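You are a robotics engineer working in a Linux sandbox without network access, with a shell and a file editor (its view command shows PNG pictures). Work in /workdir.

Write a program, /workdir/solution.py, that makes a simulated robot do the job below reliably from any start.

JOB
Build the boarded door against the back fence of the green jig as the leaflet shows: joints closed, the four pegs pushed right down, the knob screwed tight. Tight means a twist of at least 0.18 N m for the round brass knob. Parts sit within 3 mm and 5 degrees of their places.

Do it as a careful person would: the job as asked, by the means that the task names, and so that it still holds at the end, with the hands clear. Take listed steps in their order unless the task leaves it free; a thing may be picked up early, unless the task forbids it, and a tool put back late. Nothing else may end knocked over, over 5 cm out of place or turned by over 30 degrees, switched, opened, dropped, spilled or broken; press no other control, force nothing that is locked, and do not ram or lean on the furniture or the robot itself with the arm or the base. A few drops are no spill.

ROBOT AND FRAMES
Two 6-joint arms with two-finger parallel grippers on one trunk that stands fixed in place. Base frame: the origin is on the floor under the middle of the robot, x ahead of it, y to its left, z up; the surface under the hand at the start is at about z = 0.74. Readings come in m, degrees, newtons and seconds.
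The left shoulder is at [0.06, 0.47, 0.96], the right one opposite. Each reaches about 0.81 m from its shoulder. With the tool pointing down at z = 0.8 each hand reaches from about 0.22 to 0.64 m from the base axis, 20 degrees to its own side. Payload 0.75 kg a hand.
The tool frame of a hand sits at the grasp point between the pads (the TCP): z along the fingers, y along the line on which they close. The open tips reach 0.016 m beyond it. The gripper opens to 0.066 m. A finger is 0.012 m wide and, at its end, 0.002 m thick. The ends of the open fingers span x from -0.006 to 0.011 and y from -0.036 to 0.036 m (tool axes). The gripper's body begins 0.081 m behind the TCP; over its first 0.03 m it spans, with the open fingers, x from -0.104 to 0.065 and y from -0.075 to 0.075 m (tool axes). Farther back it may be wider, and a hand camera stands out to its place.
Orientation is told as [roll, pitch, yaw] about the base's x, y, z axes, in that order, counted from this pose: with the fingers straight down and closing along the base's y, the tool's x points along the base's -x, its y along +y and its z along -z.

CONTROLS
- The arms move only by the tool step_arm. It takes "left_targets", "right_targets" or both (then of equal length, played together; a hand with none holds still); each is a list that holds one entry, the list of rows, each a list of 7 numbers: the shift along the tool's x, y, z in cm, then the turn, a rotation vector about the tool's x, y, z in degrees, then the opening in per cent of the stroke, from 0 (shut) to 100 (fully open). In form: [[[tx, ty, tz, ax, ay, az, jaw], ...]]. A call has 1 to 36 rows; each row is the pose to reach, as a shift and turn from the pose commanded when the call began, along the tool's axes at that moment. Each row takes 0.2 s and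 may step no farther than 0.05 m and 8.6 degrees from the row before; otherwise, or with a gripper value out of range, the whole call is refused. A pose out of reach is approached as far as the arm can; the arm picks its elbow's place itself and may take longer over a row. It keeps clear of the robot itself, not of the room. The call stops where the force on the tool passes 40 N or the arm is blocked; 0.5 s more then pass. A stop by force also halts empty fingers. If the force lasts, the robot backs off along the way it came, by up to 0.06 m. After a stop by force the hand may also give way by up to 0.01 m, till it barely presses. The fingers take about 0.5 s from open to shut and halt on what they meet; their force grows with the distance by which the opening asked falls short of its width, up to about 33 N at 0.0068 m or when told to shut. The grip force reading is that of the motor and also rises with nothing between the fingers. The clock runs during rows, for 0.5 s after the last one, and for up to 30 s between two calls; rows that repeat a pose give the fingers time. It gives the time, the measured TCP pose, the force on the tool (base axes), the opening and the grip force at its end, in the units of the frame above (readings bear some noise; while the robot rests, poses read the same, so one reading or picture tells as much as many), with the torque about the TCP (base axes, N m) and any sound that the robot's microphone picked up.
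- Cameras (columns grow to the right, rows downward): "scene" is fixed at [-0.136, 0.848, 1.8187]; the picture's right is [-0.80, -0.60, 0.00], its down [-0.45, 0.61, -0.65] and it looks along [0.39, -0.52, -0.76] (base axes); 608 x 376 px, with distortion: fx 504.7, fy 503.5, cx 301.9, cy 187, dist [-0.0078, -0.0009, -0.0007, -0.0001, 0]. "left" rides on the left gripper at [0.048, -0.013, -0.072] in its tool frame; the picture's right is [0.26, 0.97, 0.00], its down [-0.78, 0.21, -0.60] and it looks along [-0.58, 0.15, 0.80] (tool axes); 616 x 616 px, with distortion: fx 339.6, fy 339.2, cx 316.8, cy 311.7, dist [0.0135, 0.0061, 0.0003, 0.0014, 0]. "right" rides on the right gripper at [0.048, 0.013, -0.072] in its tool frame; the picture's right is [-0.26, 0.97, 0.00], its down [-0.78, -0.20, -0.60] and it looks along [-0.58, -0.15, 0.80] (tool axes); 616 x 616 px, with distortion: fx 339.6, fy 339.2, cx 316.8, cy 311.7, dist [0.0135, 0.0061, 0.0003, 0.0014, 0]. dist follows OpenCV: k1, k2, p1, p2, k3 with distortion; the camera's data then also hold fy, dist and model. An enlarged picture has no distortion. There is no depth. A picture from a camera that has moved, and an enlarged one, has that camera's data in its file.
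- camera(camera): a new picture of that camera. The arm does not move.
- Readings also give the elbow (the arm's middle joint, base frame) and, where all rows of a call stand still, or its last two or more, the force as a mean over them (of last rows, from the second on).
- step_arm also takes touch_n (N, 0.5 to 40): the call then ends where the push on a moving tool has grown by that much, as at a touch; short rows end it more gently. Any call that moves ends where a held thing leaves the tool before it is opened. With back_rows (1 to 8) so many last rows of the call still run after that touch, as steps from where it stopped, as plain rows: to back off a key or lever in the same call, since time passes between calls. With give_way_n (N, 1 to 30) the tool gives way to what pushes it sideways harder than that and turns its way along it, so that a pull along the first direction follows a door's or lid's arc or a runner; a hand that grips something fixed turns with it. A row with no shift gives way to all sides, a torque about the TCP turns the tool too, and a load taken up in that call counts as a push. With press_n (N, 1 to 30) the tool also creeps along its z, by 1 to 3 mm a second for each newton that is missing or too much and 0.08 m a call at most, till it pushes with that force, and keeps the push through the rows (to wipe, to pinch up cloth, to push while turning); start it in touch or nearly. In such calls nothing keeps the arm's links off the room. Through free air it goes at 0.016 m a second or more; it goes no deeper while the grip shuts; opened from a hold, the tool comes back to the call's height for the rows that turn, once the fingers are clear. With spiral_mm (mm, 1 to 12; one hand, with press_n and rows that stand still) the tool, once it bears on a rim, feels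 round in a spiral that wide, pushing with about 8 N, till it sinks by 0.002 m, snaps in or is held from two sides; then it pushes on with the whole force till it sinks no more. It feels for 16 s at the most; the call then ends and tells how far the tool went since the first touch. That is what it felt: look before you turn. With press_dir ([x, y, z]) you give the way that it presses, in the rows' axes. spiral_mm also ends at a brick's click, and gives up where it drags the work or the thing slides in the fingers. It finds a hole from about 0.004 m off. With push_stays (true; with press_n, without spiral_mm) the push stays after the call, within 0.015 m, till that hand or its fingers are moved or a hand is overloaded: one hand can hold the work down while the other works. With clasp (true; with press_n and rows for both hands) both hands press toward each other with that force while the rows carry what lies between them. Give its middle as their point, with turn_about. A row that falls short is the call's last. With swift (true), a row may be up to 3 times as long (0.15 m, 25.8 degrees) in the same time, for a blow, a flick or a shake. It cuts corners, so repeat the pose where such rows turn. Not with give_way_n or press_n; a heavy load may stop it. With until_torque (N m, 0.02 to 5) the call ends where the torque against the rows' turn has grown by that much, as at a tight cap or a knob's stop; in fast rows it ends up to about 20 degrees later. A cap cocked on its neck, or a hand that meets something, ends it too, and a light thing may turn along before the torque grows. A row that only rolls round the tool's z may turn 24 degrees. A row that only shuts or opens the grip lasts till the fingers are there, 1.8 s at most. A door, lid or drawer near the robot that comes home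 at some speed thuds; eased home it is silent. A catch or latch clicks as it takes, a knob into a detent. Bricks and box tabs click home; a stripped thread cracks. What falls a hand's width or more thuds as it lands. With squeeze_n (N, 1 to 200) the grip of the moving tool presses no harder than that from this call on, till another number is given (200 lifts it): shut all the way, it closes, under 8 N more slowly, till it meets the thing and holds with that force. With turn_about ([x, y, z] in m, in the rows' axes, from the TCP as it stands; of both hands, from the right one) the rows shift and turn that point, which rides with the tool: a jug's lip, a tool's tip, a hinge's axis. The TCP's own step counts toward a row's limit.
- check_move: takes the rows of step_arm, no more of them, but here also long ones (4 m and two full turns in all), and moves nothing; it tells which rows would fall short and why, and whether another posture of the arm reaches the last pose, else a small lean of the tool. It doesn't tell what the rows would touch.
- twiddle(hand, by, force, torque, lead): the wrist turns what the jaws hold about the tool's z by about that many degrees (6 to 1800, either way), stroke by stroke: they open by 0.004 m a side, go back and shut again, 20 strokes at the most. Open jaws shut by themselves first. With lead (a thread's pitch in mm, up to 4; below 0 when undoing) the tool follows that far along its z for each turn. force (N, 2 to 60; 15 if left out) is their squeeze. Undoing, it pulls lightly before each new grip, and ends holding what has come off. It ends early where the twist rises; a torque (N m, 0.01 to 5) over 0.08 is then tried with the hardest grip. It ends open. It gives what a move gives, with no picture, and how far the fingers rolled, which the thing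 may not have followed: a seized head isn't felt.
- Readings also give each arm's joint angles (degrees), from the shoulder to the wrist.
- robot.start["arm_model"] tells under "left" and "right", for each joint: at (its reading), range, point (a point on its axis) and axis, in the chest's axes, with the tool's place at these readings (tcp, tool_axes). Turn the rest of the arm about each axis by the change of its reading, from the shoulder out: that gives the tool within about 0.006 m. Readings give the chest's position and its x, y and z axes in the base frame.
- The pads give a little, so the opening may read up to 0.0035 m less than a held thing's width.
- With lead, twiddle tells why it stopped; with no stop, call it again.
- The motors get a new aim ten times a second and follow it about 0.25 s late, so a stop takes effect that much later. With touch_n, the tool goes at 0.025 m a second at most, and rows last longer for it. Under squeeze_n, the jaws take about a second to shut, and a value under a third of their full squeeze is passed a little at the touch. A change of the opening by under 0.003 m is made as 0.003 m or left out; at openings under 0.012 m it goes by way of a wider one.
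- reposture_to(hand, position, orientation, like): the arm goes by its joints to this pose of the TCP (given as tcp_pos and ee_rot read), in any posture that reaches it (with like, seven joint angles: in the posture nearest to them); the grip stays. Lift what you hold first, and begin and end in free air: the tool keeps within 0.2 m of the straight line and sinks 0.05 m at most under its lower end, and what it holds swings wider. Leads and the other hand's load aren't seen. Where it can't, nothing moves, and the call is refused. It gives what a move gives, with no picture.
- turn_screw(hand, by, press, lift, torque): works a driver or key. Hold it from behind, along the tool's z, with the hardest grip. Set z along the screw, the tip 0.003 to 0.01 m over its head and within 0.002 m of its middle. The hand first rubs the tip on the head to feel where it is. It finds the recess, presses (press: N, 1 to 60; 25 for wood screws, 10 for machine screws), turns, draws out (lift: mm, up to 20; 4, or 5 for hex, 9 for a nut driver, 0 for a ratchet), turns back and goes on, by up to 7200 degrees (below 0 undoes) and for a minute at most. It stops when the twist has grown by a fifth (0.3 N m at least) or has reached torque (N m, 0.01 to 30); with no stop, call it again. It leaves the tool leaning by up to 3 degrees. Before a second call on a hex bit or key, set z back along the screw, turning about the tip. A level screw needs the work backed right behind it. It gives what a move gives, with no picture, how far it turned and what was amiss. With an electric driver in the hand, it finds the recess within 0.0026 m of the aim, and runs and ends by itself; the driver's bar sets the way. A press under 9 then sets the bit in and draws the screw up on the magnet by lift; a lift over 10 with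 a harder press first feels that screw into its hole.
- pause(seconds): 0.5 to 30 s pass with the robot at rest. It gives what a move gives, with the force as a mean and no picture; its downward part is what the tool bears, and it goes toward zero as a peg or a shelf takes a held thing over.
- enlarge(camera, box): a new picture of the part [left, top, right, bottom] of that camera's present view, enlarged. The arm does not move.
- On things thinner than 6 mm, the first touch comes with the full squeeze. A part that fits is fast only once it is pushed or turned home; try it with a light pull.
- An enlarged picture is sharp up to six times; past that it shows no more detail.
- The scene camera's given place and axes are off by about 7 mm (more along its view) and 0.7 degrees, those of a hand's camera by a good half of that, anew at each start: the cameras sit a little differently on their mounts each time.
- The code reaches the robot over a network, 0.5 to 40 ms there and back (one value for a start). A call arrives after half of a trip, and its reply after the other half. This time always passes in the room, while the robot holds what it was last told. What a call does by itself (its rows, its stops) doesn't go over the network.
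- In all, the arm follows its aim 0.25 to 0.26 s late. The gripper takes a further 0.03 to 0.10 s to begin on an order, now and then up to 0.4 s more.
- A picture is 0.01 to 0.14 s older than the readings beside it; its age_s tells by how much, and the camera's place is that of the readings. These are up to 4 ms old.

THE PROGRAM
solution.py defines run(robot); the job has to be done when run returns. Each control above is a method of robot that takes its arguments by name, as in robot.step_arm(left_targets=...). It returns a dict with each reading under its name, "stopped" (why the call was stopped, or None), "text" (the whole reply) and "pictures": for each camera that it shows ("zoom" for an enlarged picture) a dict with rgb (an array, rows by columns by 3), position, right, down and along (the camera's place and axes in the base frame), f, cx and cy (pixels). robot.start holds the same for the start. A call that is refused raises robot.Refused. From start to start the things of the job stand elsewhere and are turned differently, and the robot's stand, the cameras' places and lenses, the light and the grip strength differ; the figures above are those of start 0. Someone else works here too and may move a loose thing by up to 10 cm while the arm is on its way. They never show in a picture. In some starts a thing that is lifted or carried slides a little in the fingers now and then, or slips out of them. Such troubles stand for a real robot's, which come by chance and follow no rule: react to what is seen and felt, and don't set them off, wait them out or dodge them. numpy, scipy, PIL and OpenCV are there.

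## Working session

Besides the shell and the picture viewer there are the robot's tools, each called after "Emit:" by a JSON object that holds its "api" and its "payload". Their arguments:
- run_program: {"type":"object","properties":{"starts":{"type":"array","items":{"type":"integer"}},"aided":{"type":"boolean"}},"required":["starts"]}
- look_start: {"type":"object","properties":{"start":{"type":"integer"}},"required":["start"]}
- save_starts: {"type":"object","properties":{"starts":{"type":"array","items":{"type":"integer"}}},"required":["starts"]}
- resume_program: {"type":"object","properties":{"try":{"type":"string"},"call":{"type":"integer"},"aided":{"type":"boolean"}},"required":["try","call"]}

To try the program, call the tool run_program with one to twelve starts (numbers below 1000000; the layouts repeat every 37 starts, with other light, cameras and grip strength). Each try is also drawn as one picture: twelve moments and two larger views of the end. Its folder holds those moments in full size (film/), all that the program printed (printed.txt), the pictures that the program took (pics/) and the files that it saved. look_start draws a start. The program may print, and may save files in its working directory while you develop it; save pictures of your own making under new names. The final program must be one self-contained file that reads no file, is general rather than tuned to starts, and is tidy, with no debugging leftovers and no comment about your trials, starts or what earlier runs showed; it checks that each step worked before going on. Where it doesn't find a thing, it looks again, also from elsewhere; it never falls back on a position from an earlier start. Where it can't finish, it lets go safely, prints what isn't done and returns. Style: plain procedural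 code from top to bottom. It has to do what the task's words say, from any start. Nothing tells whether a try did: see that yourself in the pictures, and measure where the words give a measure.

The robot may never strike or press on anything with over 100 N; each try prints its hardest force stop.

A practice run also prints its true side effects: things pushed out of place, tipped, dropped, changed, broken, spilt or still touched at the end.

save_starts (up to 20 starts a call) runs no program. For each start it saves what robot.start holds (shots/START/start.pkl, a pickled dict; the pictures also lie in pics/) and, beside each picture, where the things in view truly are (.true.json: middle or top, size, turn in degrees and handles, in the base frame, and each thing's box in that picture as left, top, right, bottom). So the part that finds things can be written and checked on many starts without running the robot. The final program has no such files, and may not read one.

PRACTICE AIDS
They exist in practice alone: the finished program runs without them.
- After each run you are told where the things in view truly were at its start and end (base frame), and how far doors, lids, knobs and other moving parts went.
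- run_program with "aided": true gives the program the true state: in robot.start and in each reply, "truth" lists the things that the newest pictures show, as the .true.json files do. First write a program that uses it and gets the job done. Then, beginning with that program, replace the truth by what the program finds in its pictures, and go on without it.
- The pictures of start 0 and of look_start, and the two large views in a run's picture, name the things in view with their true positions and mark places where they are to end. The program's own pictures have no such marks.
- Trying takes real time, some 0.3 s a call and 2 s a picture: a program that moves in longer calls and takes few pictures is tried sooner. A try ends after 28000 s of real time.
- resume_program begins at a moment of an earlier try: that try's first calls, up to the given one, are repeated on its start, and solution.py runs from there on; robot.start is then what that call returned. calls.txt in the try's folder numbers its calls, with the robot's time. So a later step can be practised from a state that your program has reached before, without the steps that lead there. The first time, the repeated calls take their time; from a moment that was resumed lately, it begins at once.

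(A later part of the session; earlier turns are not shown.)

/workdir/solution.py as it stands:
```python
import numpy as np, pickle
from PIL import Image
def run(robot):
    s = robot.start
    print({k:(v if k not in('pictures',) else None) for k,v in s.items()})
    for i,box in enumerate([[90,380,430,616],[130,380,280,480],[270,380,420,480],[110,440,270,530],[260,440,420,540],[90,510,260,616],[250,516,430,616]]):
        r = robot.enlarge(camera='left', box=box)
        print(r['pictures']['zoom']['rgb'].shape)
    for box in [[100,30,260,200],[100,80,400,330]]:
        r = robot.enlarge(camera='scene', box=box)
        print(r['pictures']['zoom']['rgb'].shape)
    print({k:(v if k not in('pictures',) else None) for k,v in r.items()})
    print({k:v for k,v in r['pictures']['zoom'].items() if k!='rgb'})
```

View /workdir/pics/scenes0.png

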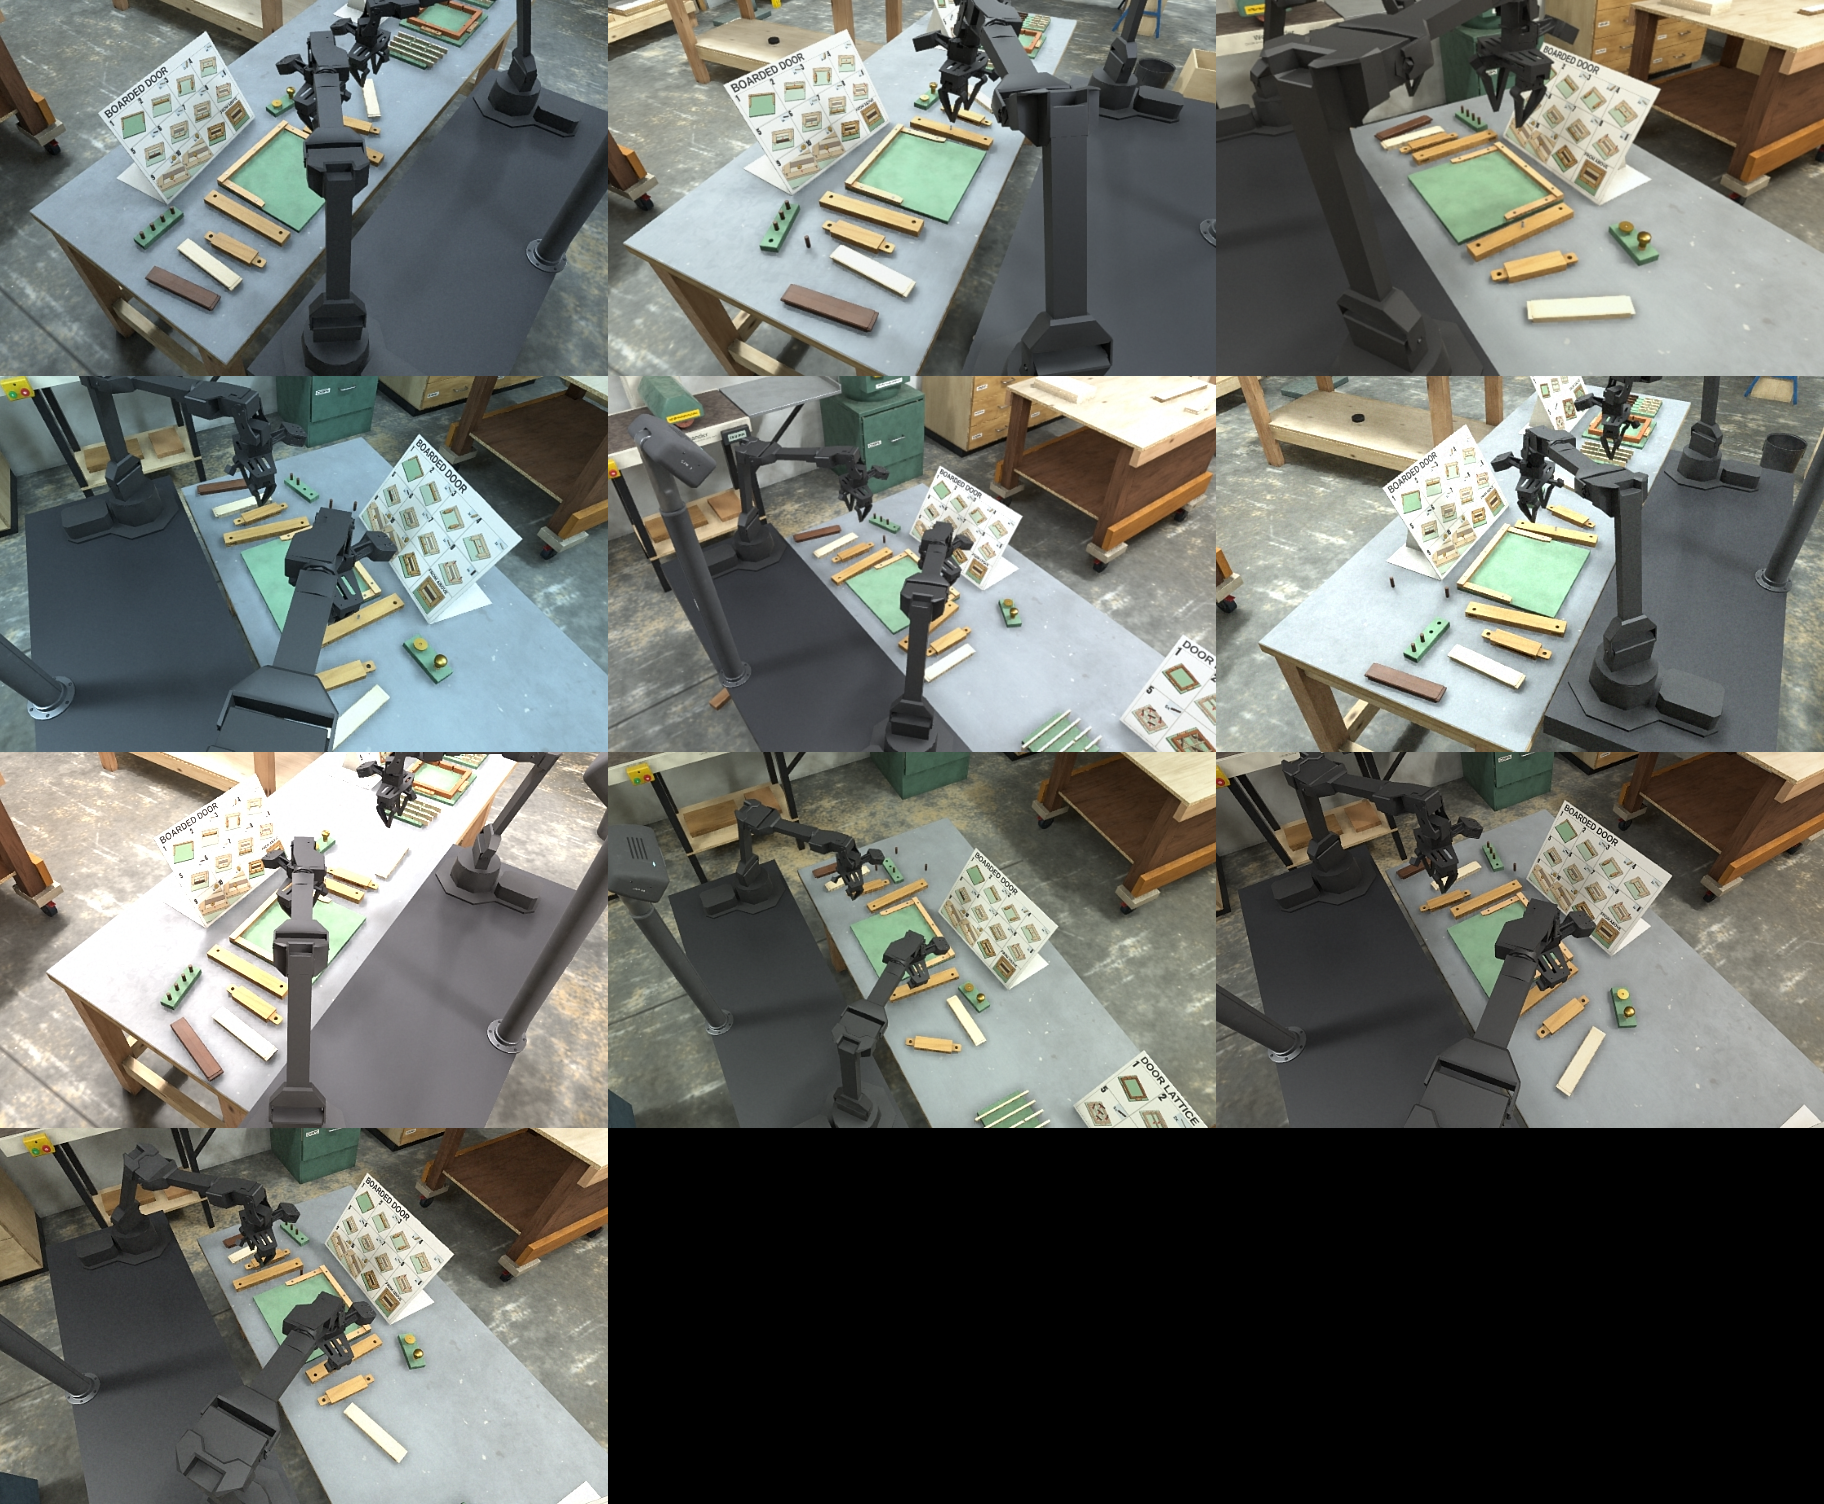

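View /workdir/pics/scenes1.png

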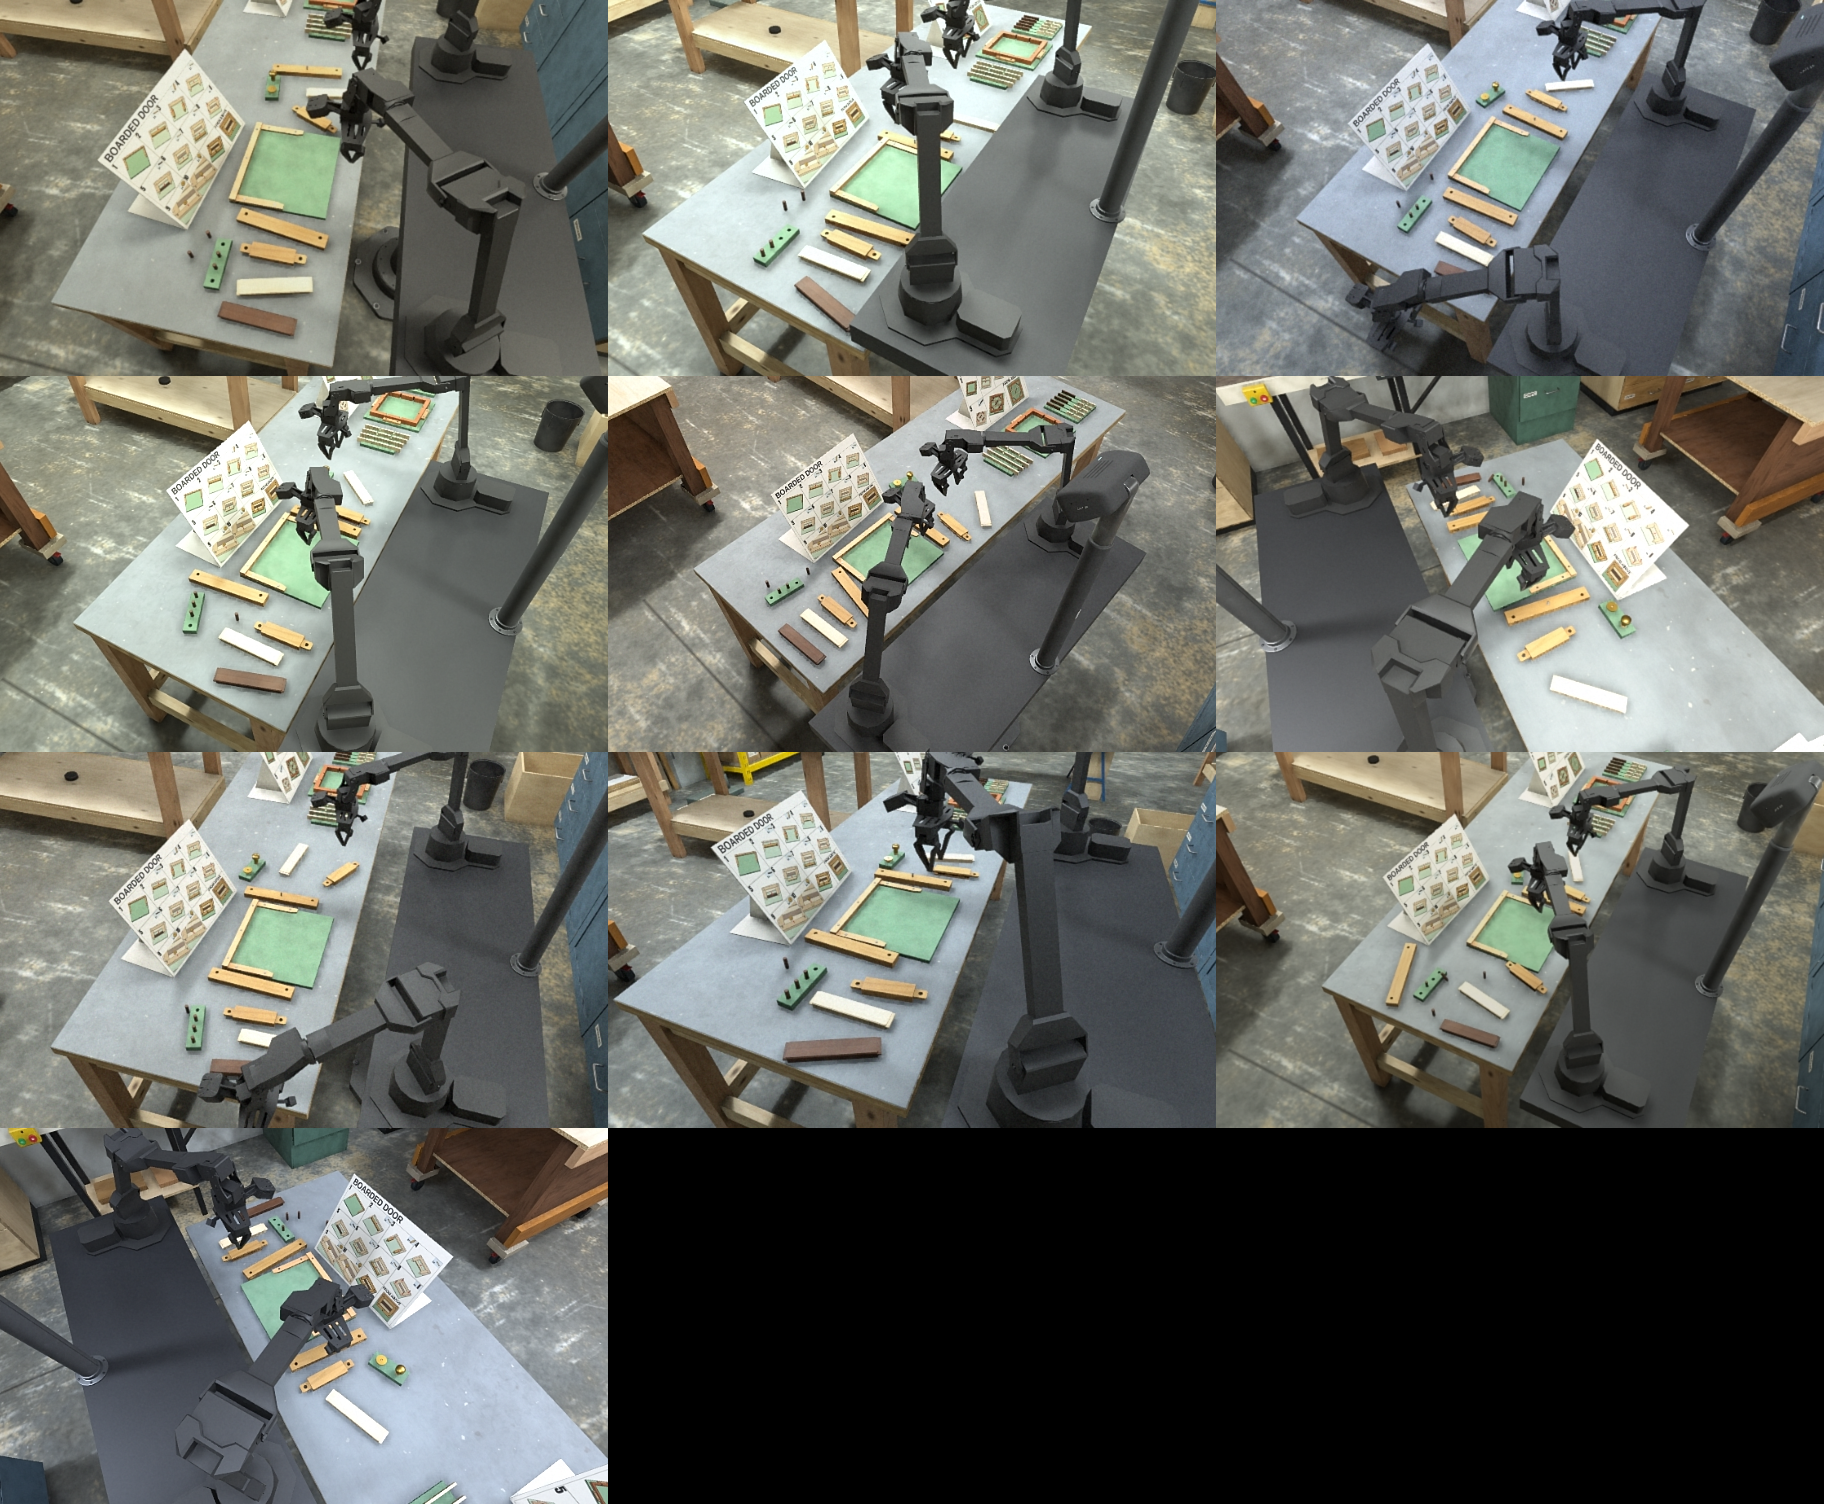

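```bash
cd /workdir; python3 -c "
from PIL import Image
import json,pickle
W=Image.new('RGB',(308*6,308*7))
for i in range(20):
    for j,c in enumerate(['left','right']):
        k=2*i+j
        W.paste(Image.open(f'shots/{i}/pics/000_{c}.png').rotate(180).resize((308,308)),((k%6)*308,(k//6)*308))
W.save(f'pics/hands.png')
for i in range(20):
    s=pickle.load(open(f'shots/{i}/start.pkl','rb'))
    for c in ['left','right']:
        p=s['pictures'][c]; print(i,c,p['rgb'].shape,p['f'],p['fy'],p['cx'],p['cy'],p['dist'])
print(s.keys())
"
```

```text
0 left (616, 616, 3) 339.6 339.2 316.8 311.7 [0.0135 0.0061 0.0003 0.0014 0.    ]
0 right (616, 616, 3) 339.6 339.2 316.8 311.7 [0.0135 0.0061 0.0003 0.0014 0.    ]
1 left (616, 616, 3) 339.6 339.2 316.8 311.7 [0.0135 0.0061 0.0003 0.0014 0.    ]
1 right (616, 616, 3) 339.6 339.2 316.8 311.7 [0.0135 0.0061 0.0003 0.0014 0.    ]
2 left (616, 616, 3) 339.6 339.2 316.8 311.7 [0.0135 0.0061 0.0003 0.0014 0.    ]
2 right (616, 616, 3) 339.6 339.2 316.8 311.7 [0.0135 0.0061 0.0003 0.0014 0.    ]
3 left (616, 616, 3) 339.6 339.2 316.8 311.7 [0.0135 0.0061 0.0003 0.0014 0.    ]
3 right (616, 616, 3) 339.6 339.2 316.8 311.7 [0.0135 0.0061 0.0003 0.0014 0.    ]
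4 left (616, 616, 3) 339.6 339.2 316.8 311.7 [0.0135 0.0061 0.0003 0.0014 0.    ]
4 right (616, 616, 3) 339.6 339.2 316.8 311.7 [0.0135 0.0061 0.0003 0.0014 0.    ]
5 left (616, 616, 3) 339.6 339.2 316.8 311.7 [0.0135 0.0061 0.0003 0.0014 0.    ]
5 right (616, 616, 3) 339.6 339.2 316.8 311.7 [0.0135 0.0061 0.0003 0.0014 0.    ]
6 left (616, 616, 3) 339.6 339.2 316.8 311.7 [0.0135 0.0061 0.0003 0.0014 0.    ]
6 right (616, 616, 3) 339.6 339.2 316.8 311.7 [0.0135 0.0061 0.0003 0.0014 0.    ]
7 left (616, 616, 3) 339.6 339.2 316.8 311.7 [0.0135 0.0061 0.0003 0.0014 0.    ]
7 right (616, 616, 3) 339.6 339.2 316.8 311.7 [0.0135 0.0061 0.0003 0.0014 0.    ]
8 left (616, 616, 3) 339.6 339.2 316.8 311.7 [0.0135 0.0061 0.0003 0.0014 0.    ]
8 right (616, 616, 3) 339.6 339.2 316.8 311.7 [0.0135 0.0061 0.0003 0.0014 0.    ]
9 left (616, 616, 3) 339.6 339.2 316.8 311.7 [0.0135 0.0061 0.0003 0.0014 0.    ]
9 right (616, 616, 3) 339.6 339.2 316.8 311.7 [0.0135 0.0061 0.0003 0.0014 0.    ]
10 left (616, 616, 3) 339.6 339.2 316.8 311.7 [0.0135 0.0061 0.0003 0.0014 0.    ]
10 right (616, 616, 3) 339.6 339.2 316.8 311.7 [0.0135 0.0061 0.0003 0.0014 0.    ]
11 left (616, 616, 3) 339.6 339.2 316.8 311.7 [0.0135 0.0061 0.0003 0.0014 0.    ]
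11 right (616, 616, 3) 339.6 339.2 316.8 311.7 [0.0135 0.0061 0.0003 0.0014 0.    ]
12 left (616, 616, 3) 339.6 339.2 316.8 311.7 [0.0135 0.0061 0.0003 0.0014 0.    ]
12 right (616, 616, 3) 339.6 339.2 316.8 311.7 [0.0135 0.0061 0.0003 0.0014 0.    ]
13 left (616, 616, 3) 339.6 339.2 316.8 311.7 [0.0135 0.0061 0.0003 0.0014 0.    ]
13 right (616, 616, 3) 339.6 339.2 316.8 311.7 [0.0135 0.0061 0.0003 0.0014 0.    ]
14 left (616, 616, 3) 339.6 339.2 316.8 311.7 [0.0135 0.0061 0.0003 0.0014 0.    ]
14 right (616, 616, 3) 339.6 339.2 316.8 311.7 [0.0135 0.0061 0.0003 0.0014 0.    ]
15 left (616, 616, 3) 339.6 339.2 316.8 311.7 [0.0135 0.0061 0.0003 0.0014 0.    ]
15 right (616, 616, 3) 339.6 339.2 316.8 311.7 [0.0135 0.0061 0.0003 0.0014 0.    ]
16 left (616, 616, 3) 339.6 339.2 316.8 311.7 [0.0135 0.0061 0.0003 0.0014 0.    ]
16 right (616, 616, 3) 339.6 339.2 316.8 311.7 [0.0135 0.0061 0.0003 0.0014 0.    ]
17 left (616, 616, 3) 339.6 339.2 316.8 311.7 [0.0135 0.0061 0.0003 0.0014 0.    ]
17 right (616, 616, 3) 339.6 339.2 316.8 311.7 [0.0135 0.0061 0.0003 0.0014 0.    ]
18 left (616, 616, 3) 339.6 339.2 316.8 311.7 [0.0135 0.0061 0.0003 0.0014 0.    ]
18 right (616, 616, 3) 339.6 339.2 316.8 311.7 [0.0135 0.0061 0.0003 0.0014 0.    ]
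19 left (616, 616, 3) 339.6 339.2 316.8 311.7 [0.0135 0.0061 0.0003 0.0014 0.    ]
19 right (616, 616, 3) 339.6 339.2 316.8 311.7 [0.0135 0.0061 0.0003 0.0014 0.    ]
dict_keys(['stopped', 'text', 't', 'left_tcp_pos', 'left_ee_rot', 'left_contact_force', 'left_moment', 'left_opening', 'left_grasp_force', 'left_joint angles', 'left_elbow', 'right_tcp_pos', 'right_ee_rot', 'right_contact_force', 'right_moment', 'right_opening', 'right_grasp_force', 'right_joint angles', 'right_elbow', 'chest position', 'chest axes', 'pictures', 'arm_model'])
```

View /workdir/pics/hands.png

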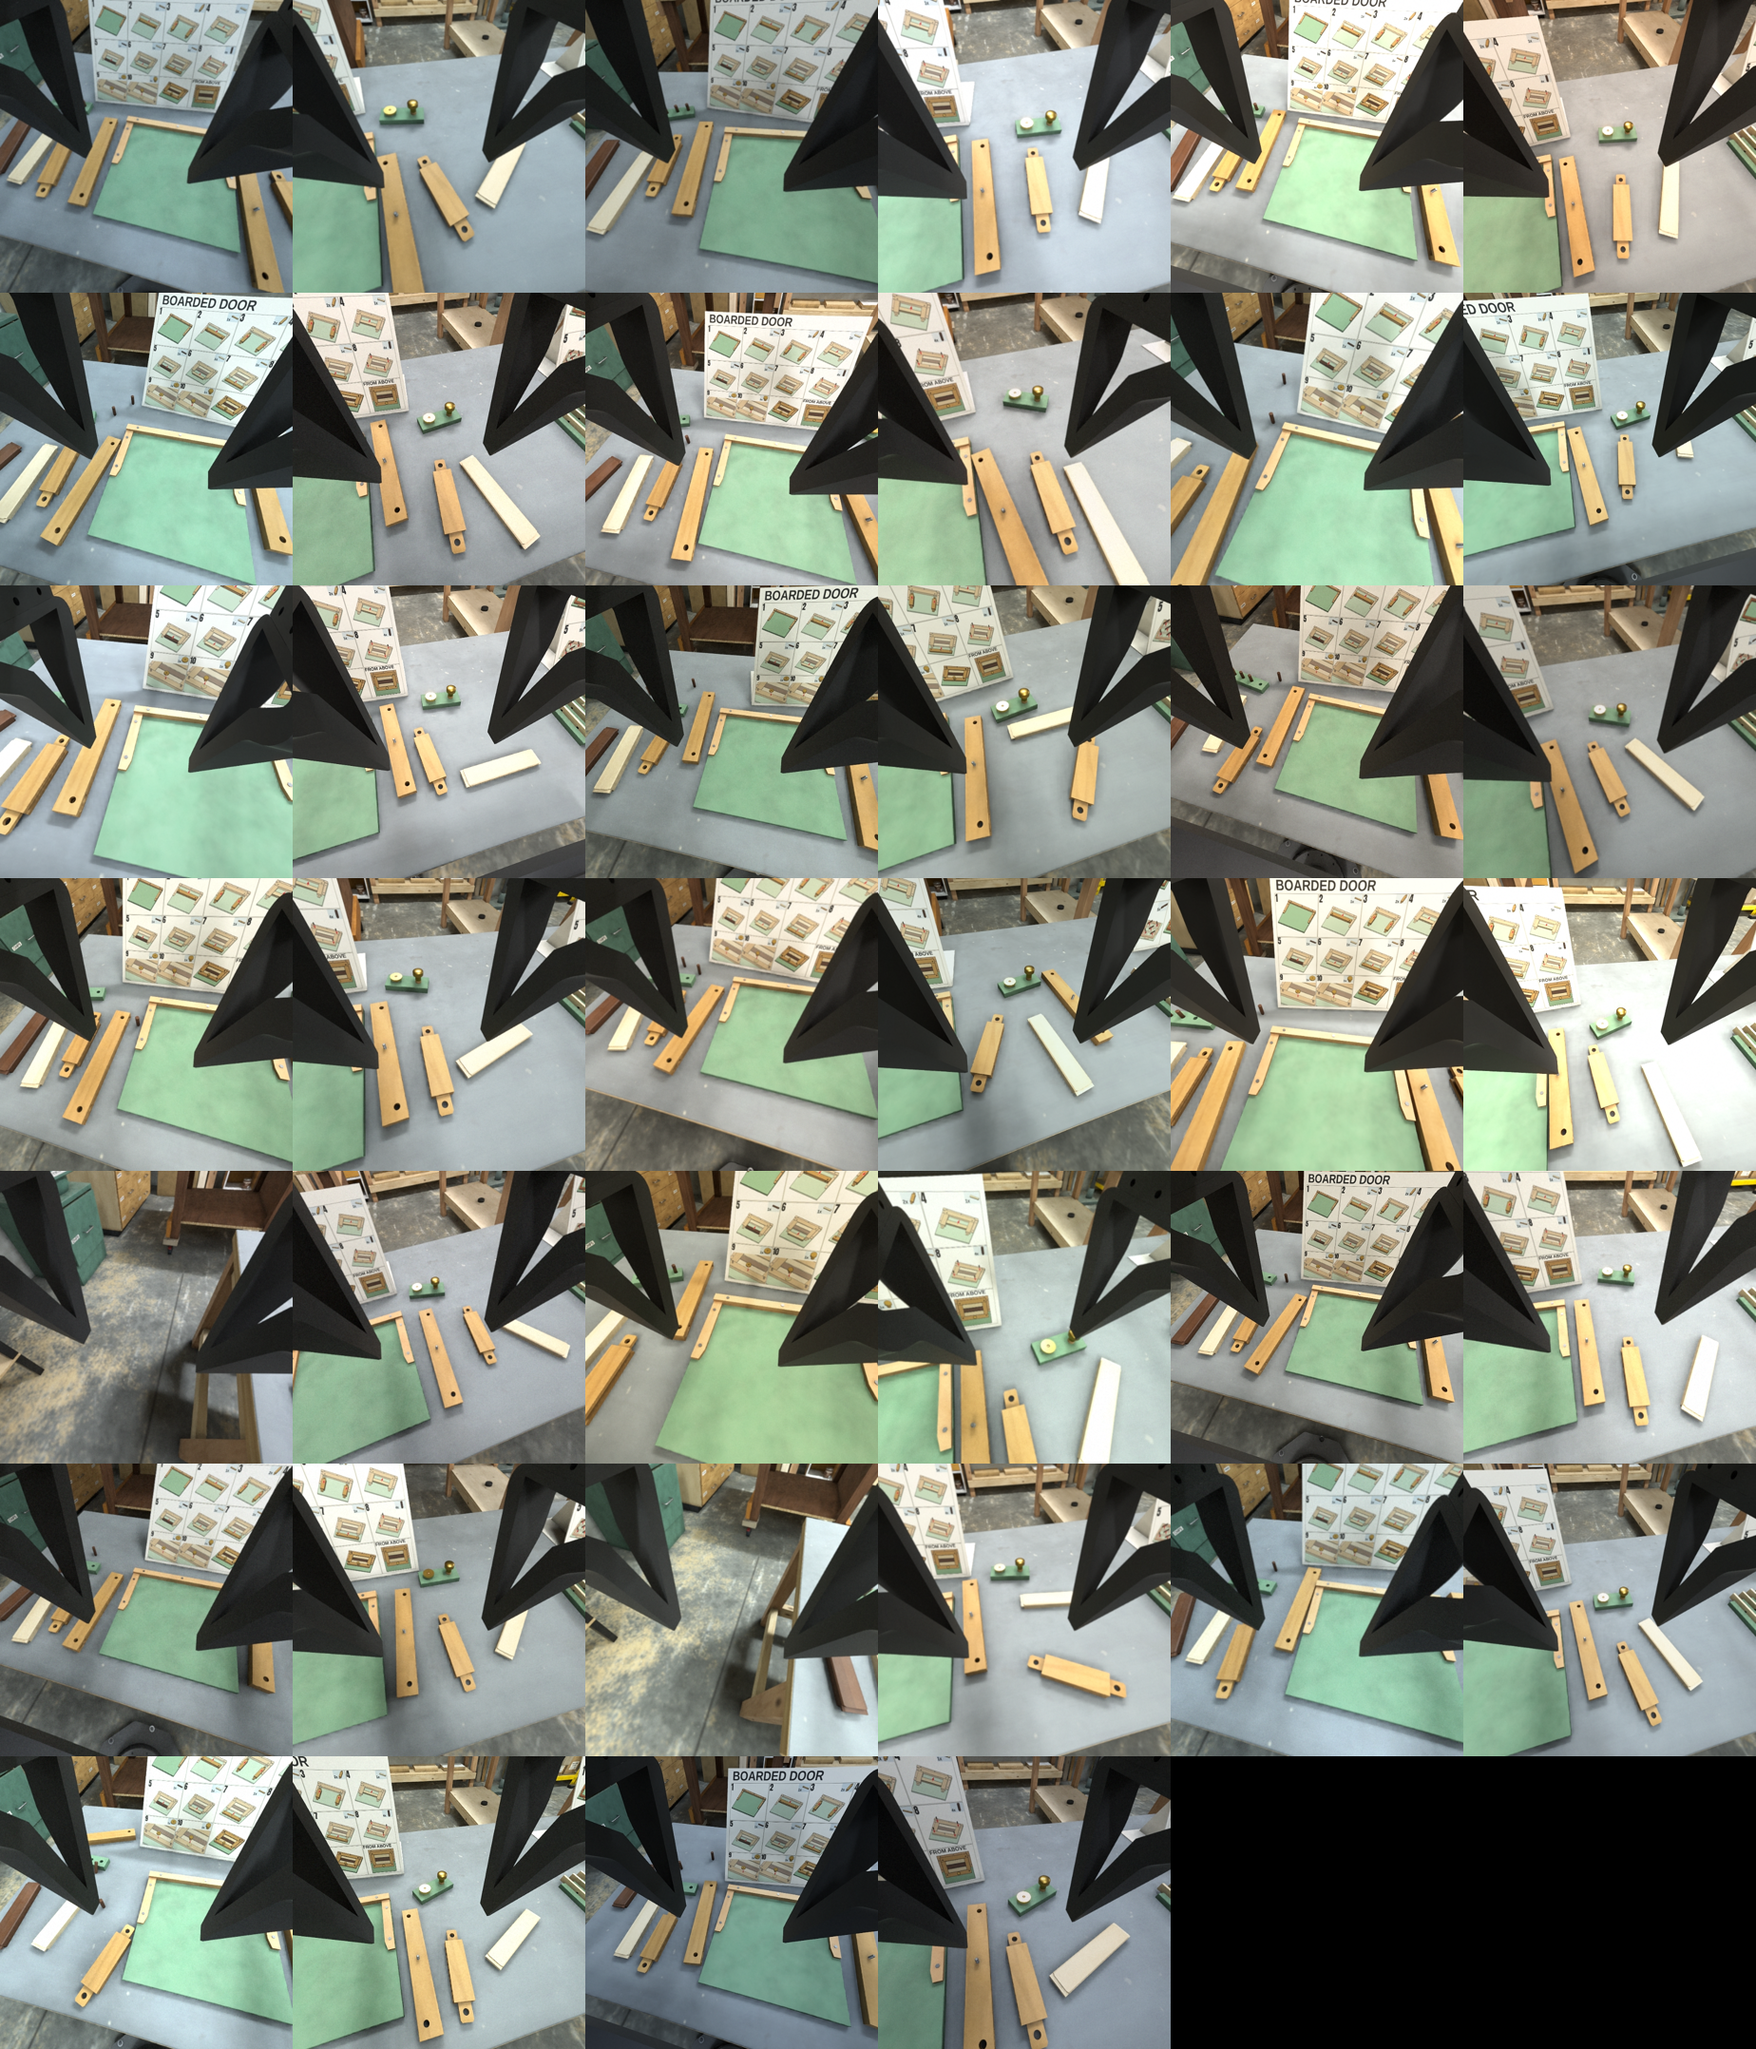

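```bash
mkdir -p /workdir/dev; cd /workdir; cat > dev/base0.py <<'EOF'
import numpy as np, pickle, time, os
from scipy.spatial.transform import Rotation as Rot
R0 = np.diag([-1., 1., -1.])
def rpy(r,p,y): return Rot.from_euler('xyz',[r,p,y],degrees=True).as_matrix() @ R0
S = {}
LOG=[]
def note(r):
    S['last']=r
    return r
def meas(h):
    r=S['last']; return np.array(r[h+'_tcp_pos']), rpy(*r[h+'_ee_rot'])
def init(robot):
    S['robot']=robot; note(robot.start)
    for h in('left','right'):
        S[h]=meas(h); S[h+'jaw']=100
def rows_to(h,p,R,jaw,step=0.04,ang=8.0,n=None):
    p0,Rc=S[h]
    d=Rc.T@(np.array(p)-p0); w=Rot.from_matrix(Rc.T@R).as_rotvec(degrees=True)
    if n is None: n=int(max(1,np.ceil(np.linalg.norm(d)/step),np.ceil(np.linalg.norm(w)/ang)))
    return [[*map(float,d*100*k/n),*map(float,w*k/n),float(jaw)] for k in range(1,n+1)]
def go(h,p,R,jaw=None,hold=0,step=0.04,n=None,**kw):
    if jaw is None: jaw=S[h+'jaw']
    rows=rows_to(h,p,R,jaw,step,n=n)
    rows+= [rows[-1]]*hold
    t=time.time()
    r=note(S['robot'].step_arm(**{h+'_targets':[rows]},**kw))
    S[h]=(np.array(p,float),R); S[h+'jaw']=jaw
    pm,Rm=meas(h)
    print(h,'cmd',np.round(p,4),'err mm',np.round((pm-p)*1e3,1),'rot',np.round(Rot.from_matrix(Rm@R.T).as_rotvec(degrees=True),1),'F',r[h+'_contact_force'],'M',r[h+'_moment'],'op',r[h+'_opening'],r['stopped'],list(r['pictures'] or []),'%.1fs'%(time.time()-t))
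    return r
def proj(c,P):
    d=np.array(P)-c['position']
    return np.array([c['cx']+c['f']*(d@c['right'])/(d@c['along']), c['cy']+c['f']*(d@c['down'])/(d@c['along'])])
def zoom(h,c,P,w):
    u,v=np.clip(proj(c,P),w/2,616-w/2)
    return S['robot'].enlarge(camera=h,box=[int(u-w/2),int(v-w/2),int(u+w/2),int(v+w/2)])
EOF
cat > dev/e1.py <<'EOF'
def run(robot):
    init(robot)
    print(os.getcwd(), os.listdir('.'))
    # side views of the left parts
    r=go('left',[0.45,0.15,0.90],rpy(0,0,60))
    print(r['text'])
    r=go('left',[0.45,0.13,0.81],rpy(0,0,90))
    c=robot.camera(camera='left')['pictures']['left']
    zoom('left',c,[0.37,0.27,0.75],200); zoom('left',c,[0.57,0.27,0.75],200)
    r=go('left',[0.43,0.28,0.81],rpy(0,0,90))
    c=robot.camera(camera='left')['pictures']['left']
    zoom('left',c,[0.37,0.39,0.75],200); zoom('left',c,[0.5,0.4,0.75],200)
    r=go('left',[0.43,0.30,0.85],rpy(0,0,0))
    r=go('left',[0.28,0.40,0.81],rpy(0,0,0))
    c=robot.camera(camera='left')['pictures']['left']
    zoom('left',c,[0.36,0.44,0.75],150); zoom('left',c,[0.36,0.36,0.75],150)
    r=go('left',[0.43,0.50,0.85],rpy(0,0,-90))
    r=go('left',[0.43,0.58,0.81],rpy(0,0,-90))
    c=robot.camera(camera='left')['pictures']['left']
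    zoom('left',c,[0.37,0.5,0.75],200); zoom('left',c,[0.53,0.5,0.75],200)
    r=go('left',[0.43,0.42,0.81],rpy(0,0,-90))
    c=robot.camera(camera='left')['pictures']['left']
    zoom('left',c,[0.37,0.33,0.75],200); zoom('left',c,[0.56,0.3,0.75],200)
    r=go('left',[0.55,0.43,0.83],rpy(0,0,0))
    c=robot.camera(camera='left')['pictures']['left']
    zoom('left',c,[0.635,0.43,0.76],200)
    r=go('right',[0.60,-0.16,0.84],rpy(0,0,0))
    c=robot.camera(camera='right')['pictures']['right']
    zoom('right',c,[0.67,-0.155,0.77],200)
    r=go('right',[0.36,-0.11,0.82],rpy(0,0,0))
    c=robot.camera(camera='right')['pictures']['right']
    zoom('right',c,[0.416,-0.109,0.77],110)
    r=go('right',[0.42,0.05,0.93],rpy(0,0,0))
    c=robot.camera(camera='right')['pictures']['right']
EOF
cat dev/base0.py dev/e1.py > solution.py
```

```text
(no output)
```

Emit:
{"api": "run_program", "payload": {"starts": [0]}}

```text
start 0: the program ran to its end; ended at 24 s after 34 calls; force stops 0; side effects: none; picture: runs/003_start0/film.png
truly, at the start (base frame, m): plain stile middle [0.47, 0.273, 0.75], turned 2.0 degrees; studded stile middle [0.416, -0.109, 0.758], turned 3.0 degrees; door rail middle [0.427, 0.367, 0.75], turned -85.0 degrees; door rail middle [0.439, -0.198, 0.75], turned -76.0 degrees; pale door board middle [0.45, 0.437, 0.748], turned -2.0 degrees; dark door board middle [0.456, 0.523, 0.748], turned 10.0 degrees; pale door board middle [0.461, -0.344, 0.748], turned 129.0 degrees; walnut peg middle [0.635, 0.482, 0.764], turned -92.0 degrees; walnut peg middle [0.634, 0.448, 0.764], turned -92.0 degrees; walnut peg middle [0.633, 0.414, 0.764], turned -92.0 degrees; walnut peg middle [0.632, 0.38, 0.764], turned -92.0 degrees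; brass knob rose middle [0.677, -0.125, 0.768], turned -101.0 degrees; round brass knob middle [0.665, -0.183, 0.781], turned -101.0 degrees; knob block middle [0.671, -0.154, 0.755], turned -101.0 degrees
truly, at the end (base frame, m): plain stile middle [0.47, 0.273, 0.75], turned 2.0 degrees; studded stile middle [0.416, -0.109, 0.758], turned 3.0 degrees; door rail middle [0.427, 0.367, 0.75], turned -85.0 degrees; door rail middle [0.439, -0.198, 0.75], turned -76.0 degrees; pale door board middle [0.45, 0.437, 0.748], turned -2.0 degrees; dark door board middle [0.456, 0.523, 0.748], turned 10.0 degrees; pale door board middle [0.461, -0.344, 0.748], turned 129.0 degrees; walnut peg middle [0.635, 0.482, 0.764], turned -92.0 degrees; walnut peg middle [0.634, 0.448, 0.764], turned -92.0 degrees; walnut peg middle [0.633, 0.414, 0.764], turned -92.0 degrees; walnut peg middle [0.632, 0.38, 0.764], turned -92.0 degrees; brass knob rose middle [0.677, -0.125, 0.768], turned -101.0 degrees; round brass knob middle [0.665, -0.183, 0.781], turned -101.0 degrees; peg block middle [0.634, 0.431, 0.749], turned -92.0 degrees; leaflet middle [0.788, 0.163, 0.873], turned -85.0 degrees; knob block middle [0.671, -0.154, 0.755], turned -101.0 degrees
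/workdir/runs/003_start0 ['.link', 'solution.py', 'printed.txt', 'pics']
left cmd [0.45 0.15 0.9 ] err mm [-2.9 -0.8  2.4] rot [-0.4  0.1 -0.6] F [-4.6, 3.3, 0.6] M [0.08, 0.01, -0.06] op 0.0661 None [] 1.8s
t: 2.2
left_tcp_pos: [0.4471, 0.1492, 0.9024]
left_ee_rot: [-0.1, 0.4, 59.4]
left_contact_force: [-4.6, 3.3, 0.6]
left_moment: [0.08, 0.01, -0.06]
left_opening: 0.0661
left_grasp_force: 0.1
left_joint angles: [39.5, 32.8, 0.0, 72.3, 0.5, 74.8, 98.7]
left_elbow: [0.2239, 0.3349, 1.18]
right_tcp_pos: [0.3837, -0.1624, 0.9834]
right_ee_rot: [-0.9, 0.9, 0.3]
right_contact_force: [2.1, 0.8, 1.1]
right_moment: [-0.04, 0.08, 0.0]
right_opening: 0.0661
right_grasp_force: 0.0
right_joint angles: [43.5, 19.0, 0.0, 78.9, 0.0, 83.4, 43.2]
right_elbow: [0.1721, -0.3639, 1.2243]
left joints allow a turn about the tool's z of: [270.0, -70.0]
chest position: [-0.0, -0.0, 0.96]
chest axes: [[1.0, 0.0, 0.0], [0.0, 1.0, 0.0], [0.0, 0.0, 1.0]]
left cmd [0.45 0.13 0.81] err mm [ 3.7 -0.1  6.9] rot [-0.7 -0.4 -0.4] F [0.0, 0.2, 2.0] M [0.02, -0.01, -0.11] op 0.0661 None [] 1.0s
left cmd [0.43 0.28 0.81] err mm [ 0.4 -3.5 -4.6] rot [-0.3  0.8 -0.1] F [4.6, -3.1, -2.0] M [0.06, 0.01, 0.01] op 0.0661 None [] 1.3s
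left cmd [0.43 0.3  0.85] err mm [-1.9 -4.7 -5.8] rot [-0.3  0.8  0.2] F [3.9, -2.5, -3.1] M [-0.05, -0.05, 0.1] op 0.0661 None [] 2.6s
left cmd [0.28 0.4  0.81] err mm [ 1.8 -5.9 -0.9] rot [-0.6  0.  -0.2] F [3.1, -1.6, -1.4] M [0.05, -0.03, -0.02] op 0.0661 None [] 1.2s
left cmd [0.43 0.5  0.85] err mm [-3.3 -6.8 -2.9] rot [-1.1  0.2 -0.3] F [-4.1, -0.7, 1.6] M [0.04, 0.03, 0.03] op 0.0661 None [] 3.5s
left cmd [0.43 0.58 0.81] err mm [-2.8 -8.5 -3.2] rot [-1.5  0.3 -0. ] F [-4.2, -1.7, 0.8] M [-0.04, 0.04, 0.06] op 0.0661 None [] 1.5s
left cmd [0.43 0.42 0.81] err mm [-3.2 -3.9 -5.9] rot [-1.   0.8 -0.2] F [0.6, 0.0, -2.0] M [-0.06, 0.02, -0.04] op 0.0661 None [] 1.0s
left cmd [0.55 0.43 0.83] err mm [-3.2 -7.1 -1.9] rot [-1.1  0.4 -0.7] F [-6.9, 0.7, 0.3] M [0.03, -0.06, -0.06] op 0.0661 None [] 2.3s
right cmd [ 0.6  -0.16  0.84] err mm [-32.6   1.9  20.9] rot [-0.1  0.2  0. ] F [-6.7, -4.4, 0.2] M [0.02, -0.12, -0.08] op 0.0661 None [] 1.9s
right cmd [ 0.36 -0.11  0.82] err mm [-29.7  -1.2  16.3] rot [-0.7  0.2  0.2] F [4.1, 5.2, -0.8] M [-0.06, 0.04, 0.02] op 0.0661 None [] 1.8s
right cmd [0.42 0.05 0.93] err mm [-42.3 -35.   -1.6] rot [-0.5 -0.1  0.1] F [-4.5, -6.6, -0.3] M [0.01, 0.02, 0.1] op 0.0661 None [] 1.5s
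```

```bash
cd /workdir; cat > dev/sheet.py <<'EOF'
import sys,glob
from PIL import Image, ImageDraw
def sheet(files,out,cols=3,size=616,rot=True):
    rows=(len(files)+cols-1)//cols
    W=Image.new('RGB',(size*cols,size*rows))
    for k,f in enumerate(files):
        im=Image.open(f).convert('RGB')
        if rot and im.size[0]==im.size[1]: im=im.rotate(180)
        im.thumbnail((size,size))
        ImageDraw.Draw(im).text((3,3),f.split('/')[-1],fill=(255,0,255))
        W.paste(im,((k%cols)*size,(k//cols)*size))
    W.save(out)
if __name__=='__main__':
    out,cols,size=sys.argv[1],int(sys.argv[2]),int(sys.argv[3])
    sheet(sys.argv[4:],out,cols,size)
EOF
ls runs/003_start0/pics/*zoom.png | wc -l;  python3 dev/sheet.py pics/a.png 3 560 $(ls runs/003_start0/pics/*zoom.png | head -9); python3 dev/sheet.py pics/b.png 3 560 $(ls runs/003_start0/pics/*zoom.png | tail -4) $(ls runs/003_start0/pics/*right.png | tail -2); cat runs/003_start0/calls.txt | cut -c1-150 | head -8
```

```text
13
1 2.2 s step_arm
2 3.5 s step_arm
3 3.5 s camera
4 3.6 s enlarge
5 3.6 s enlarge
6 5.0 s step_arm
7 5.0 s camera
8 5.0 s enlarge
```

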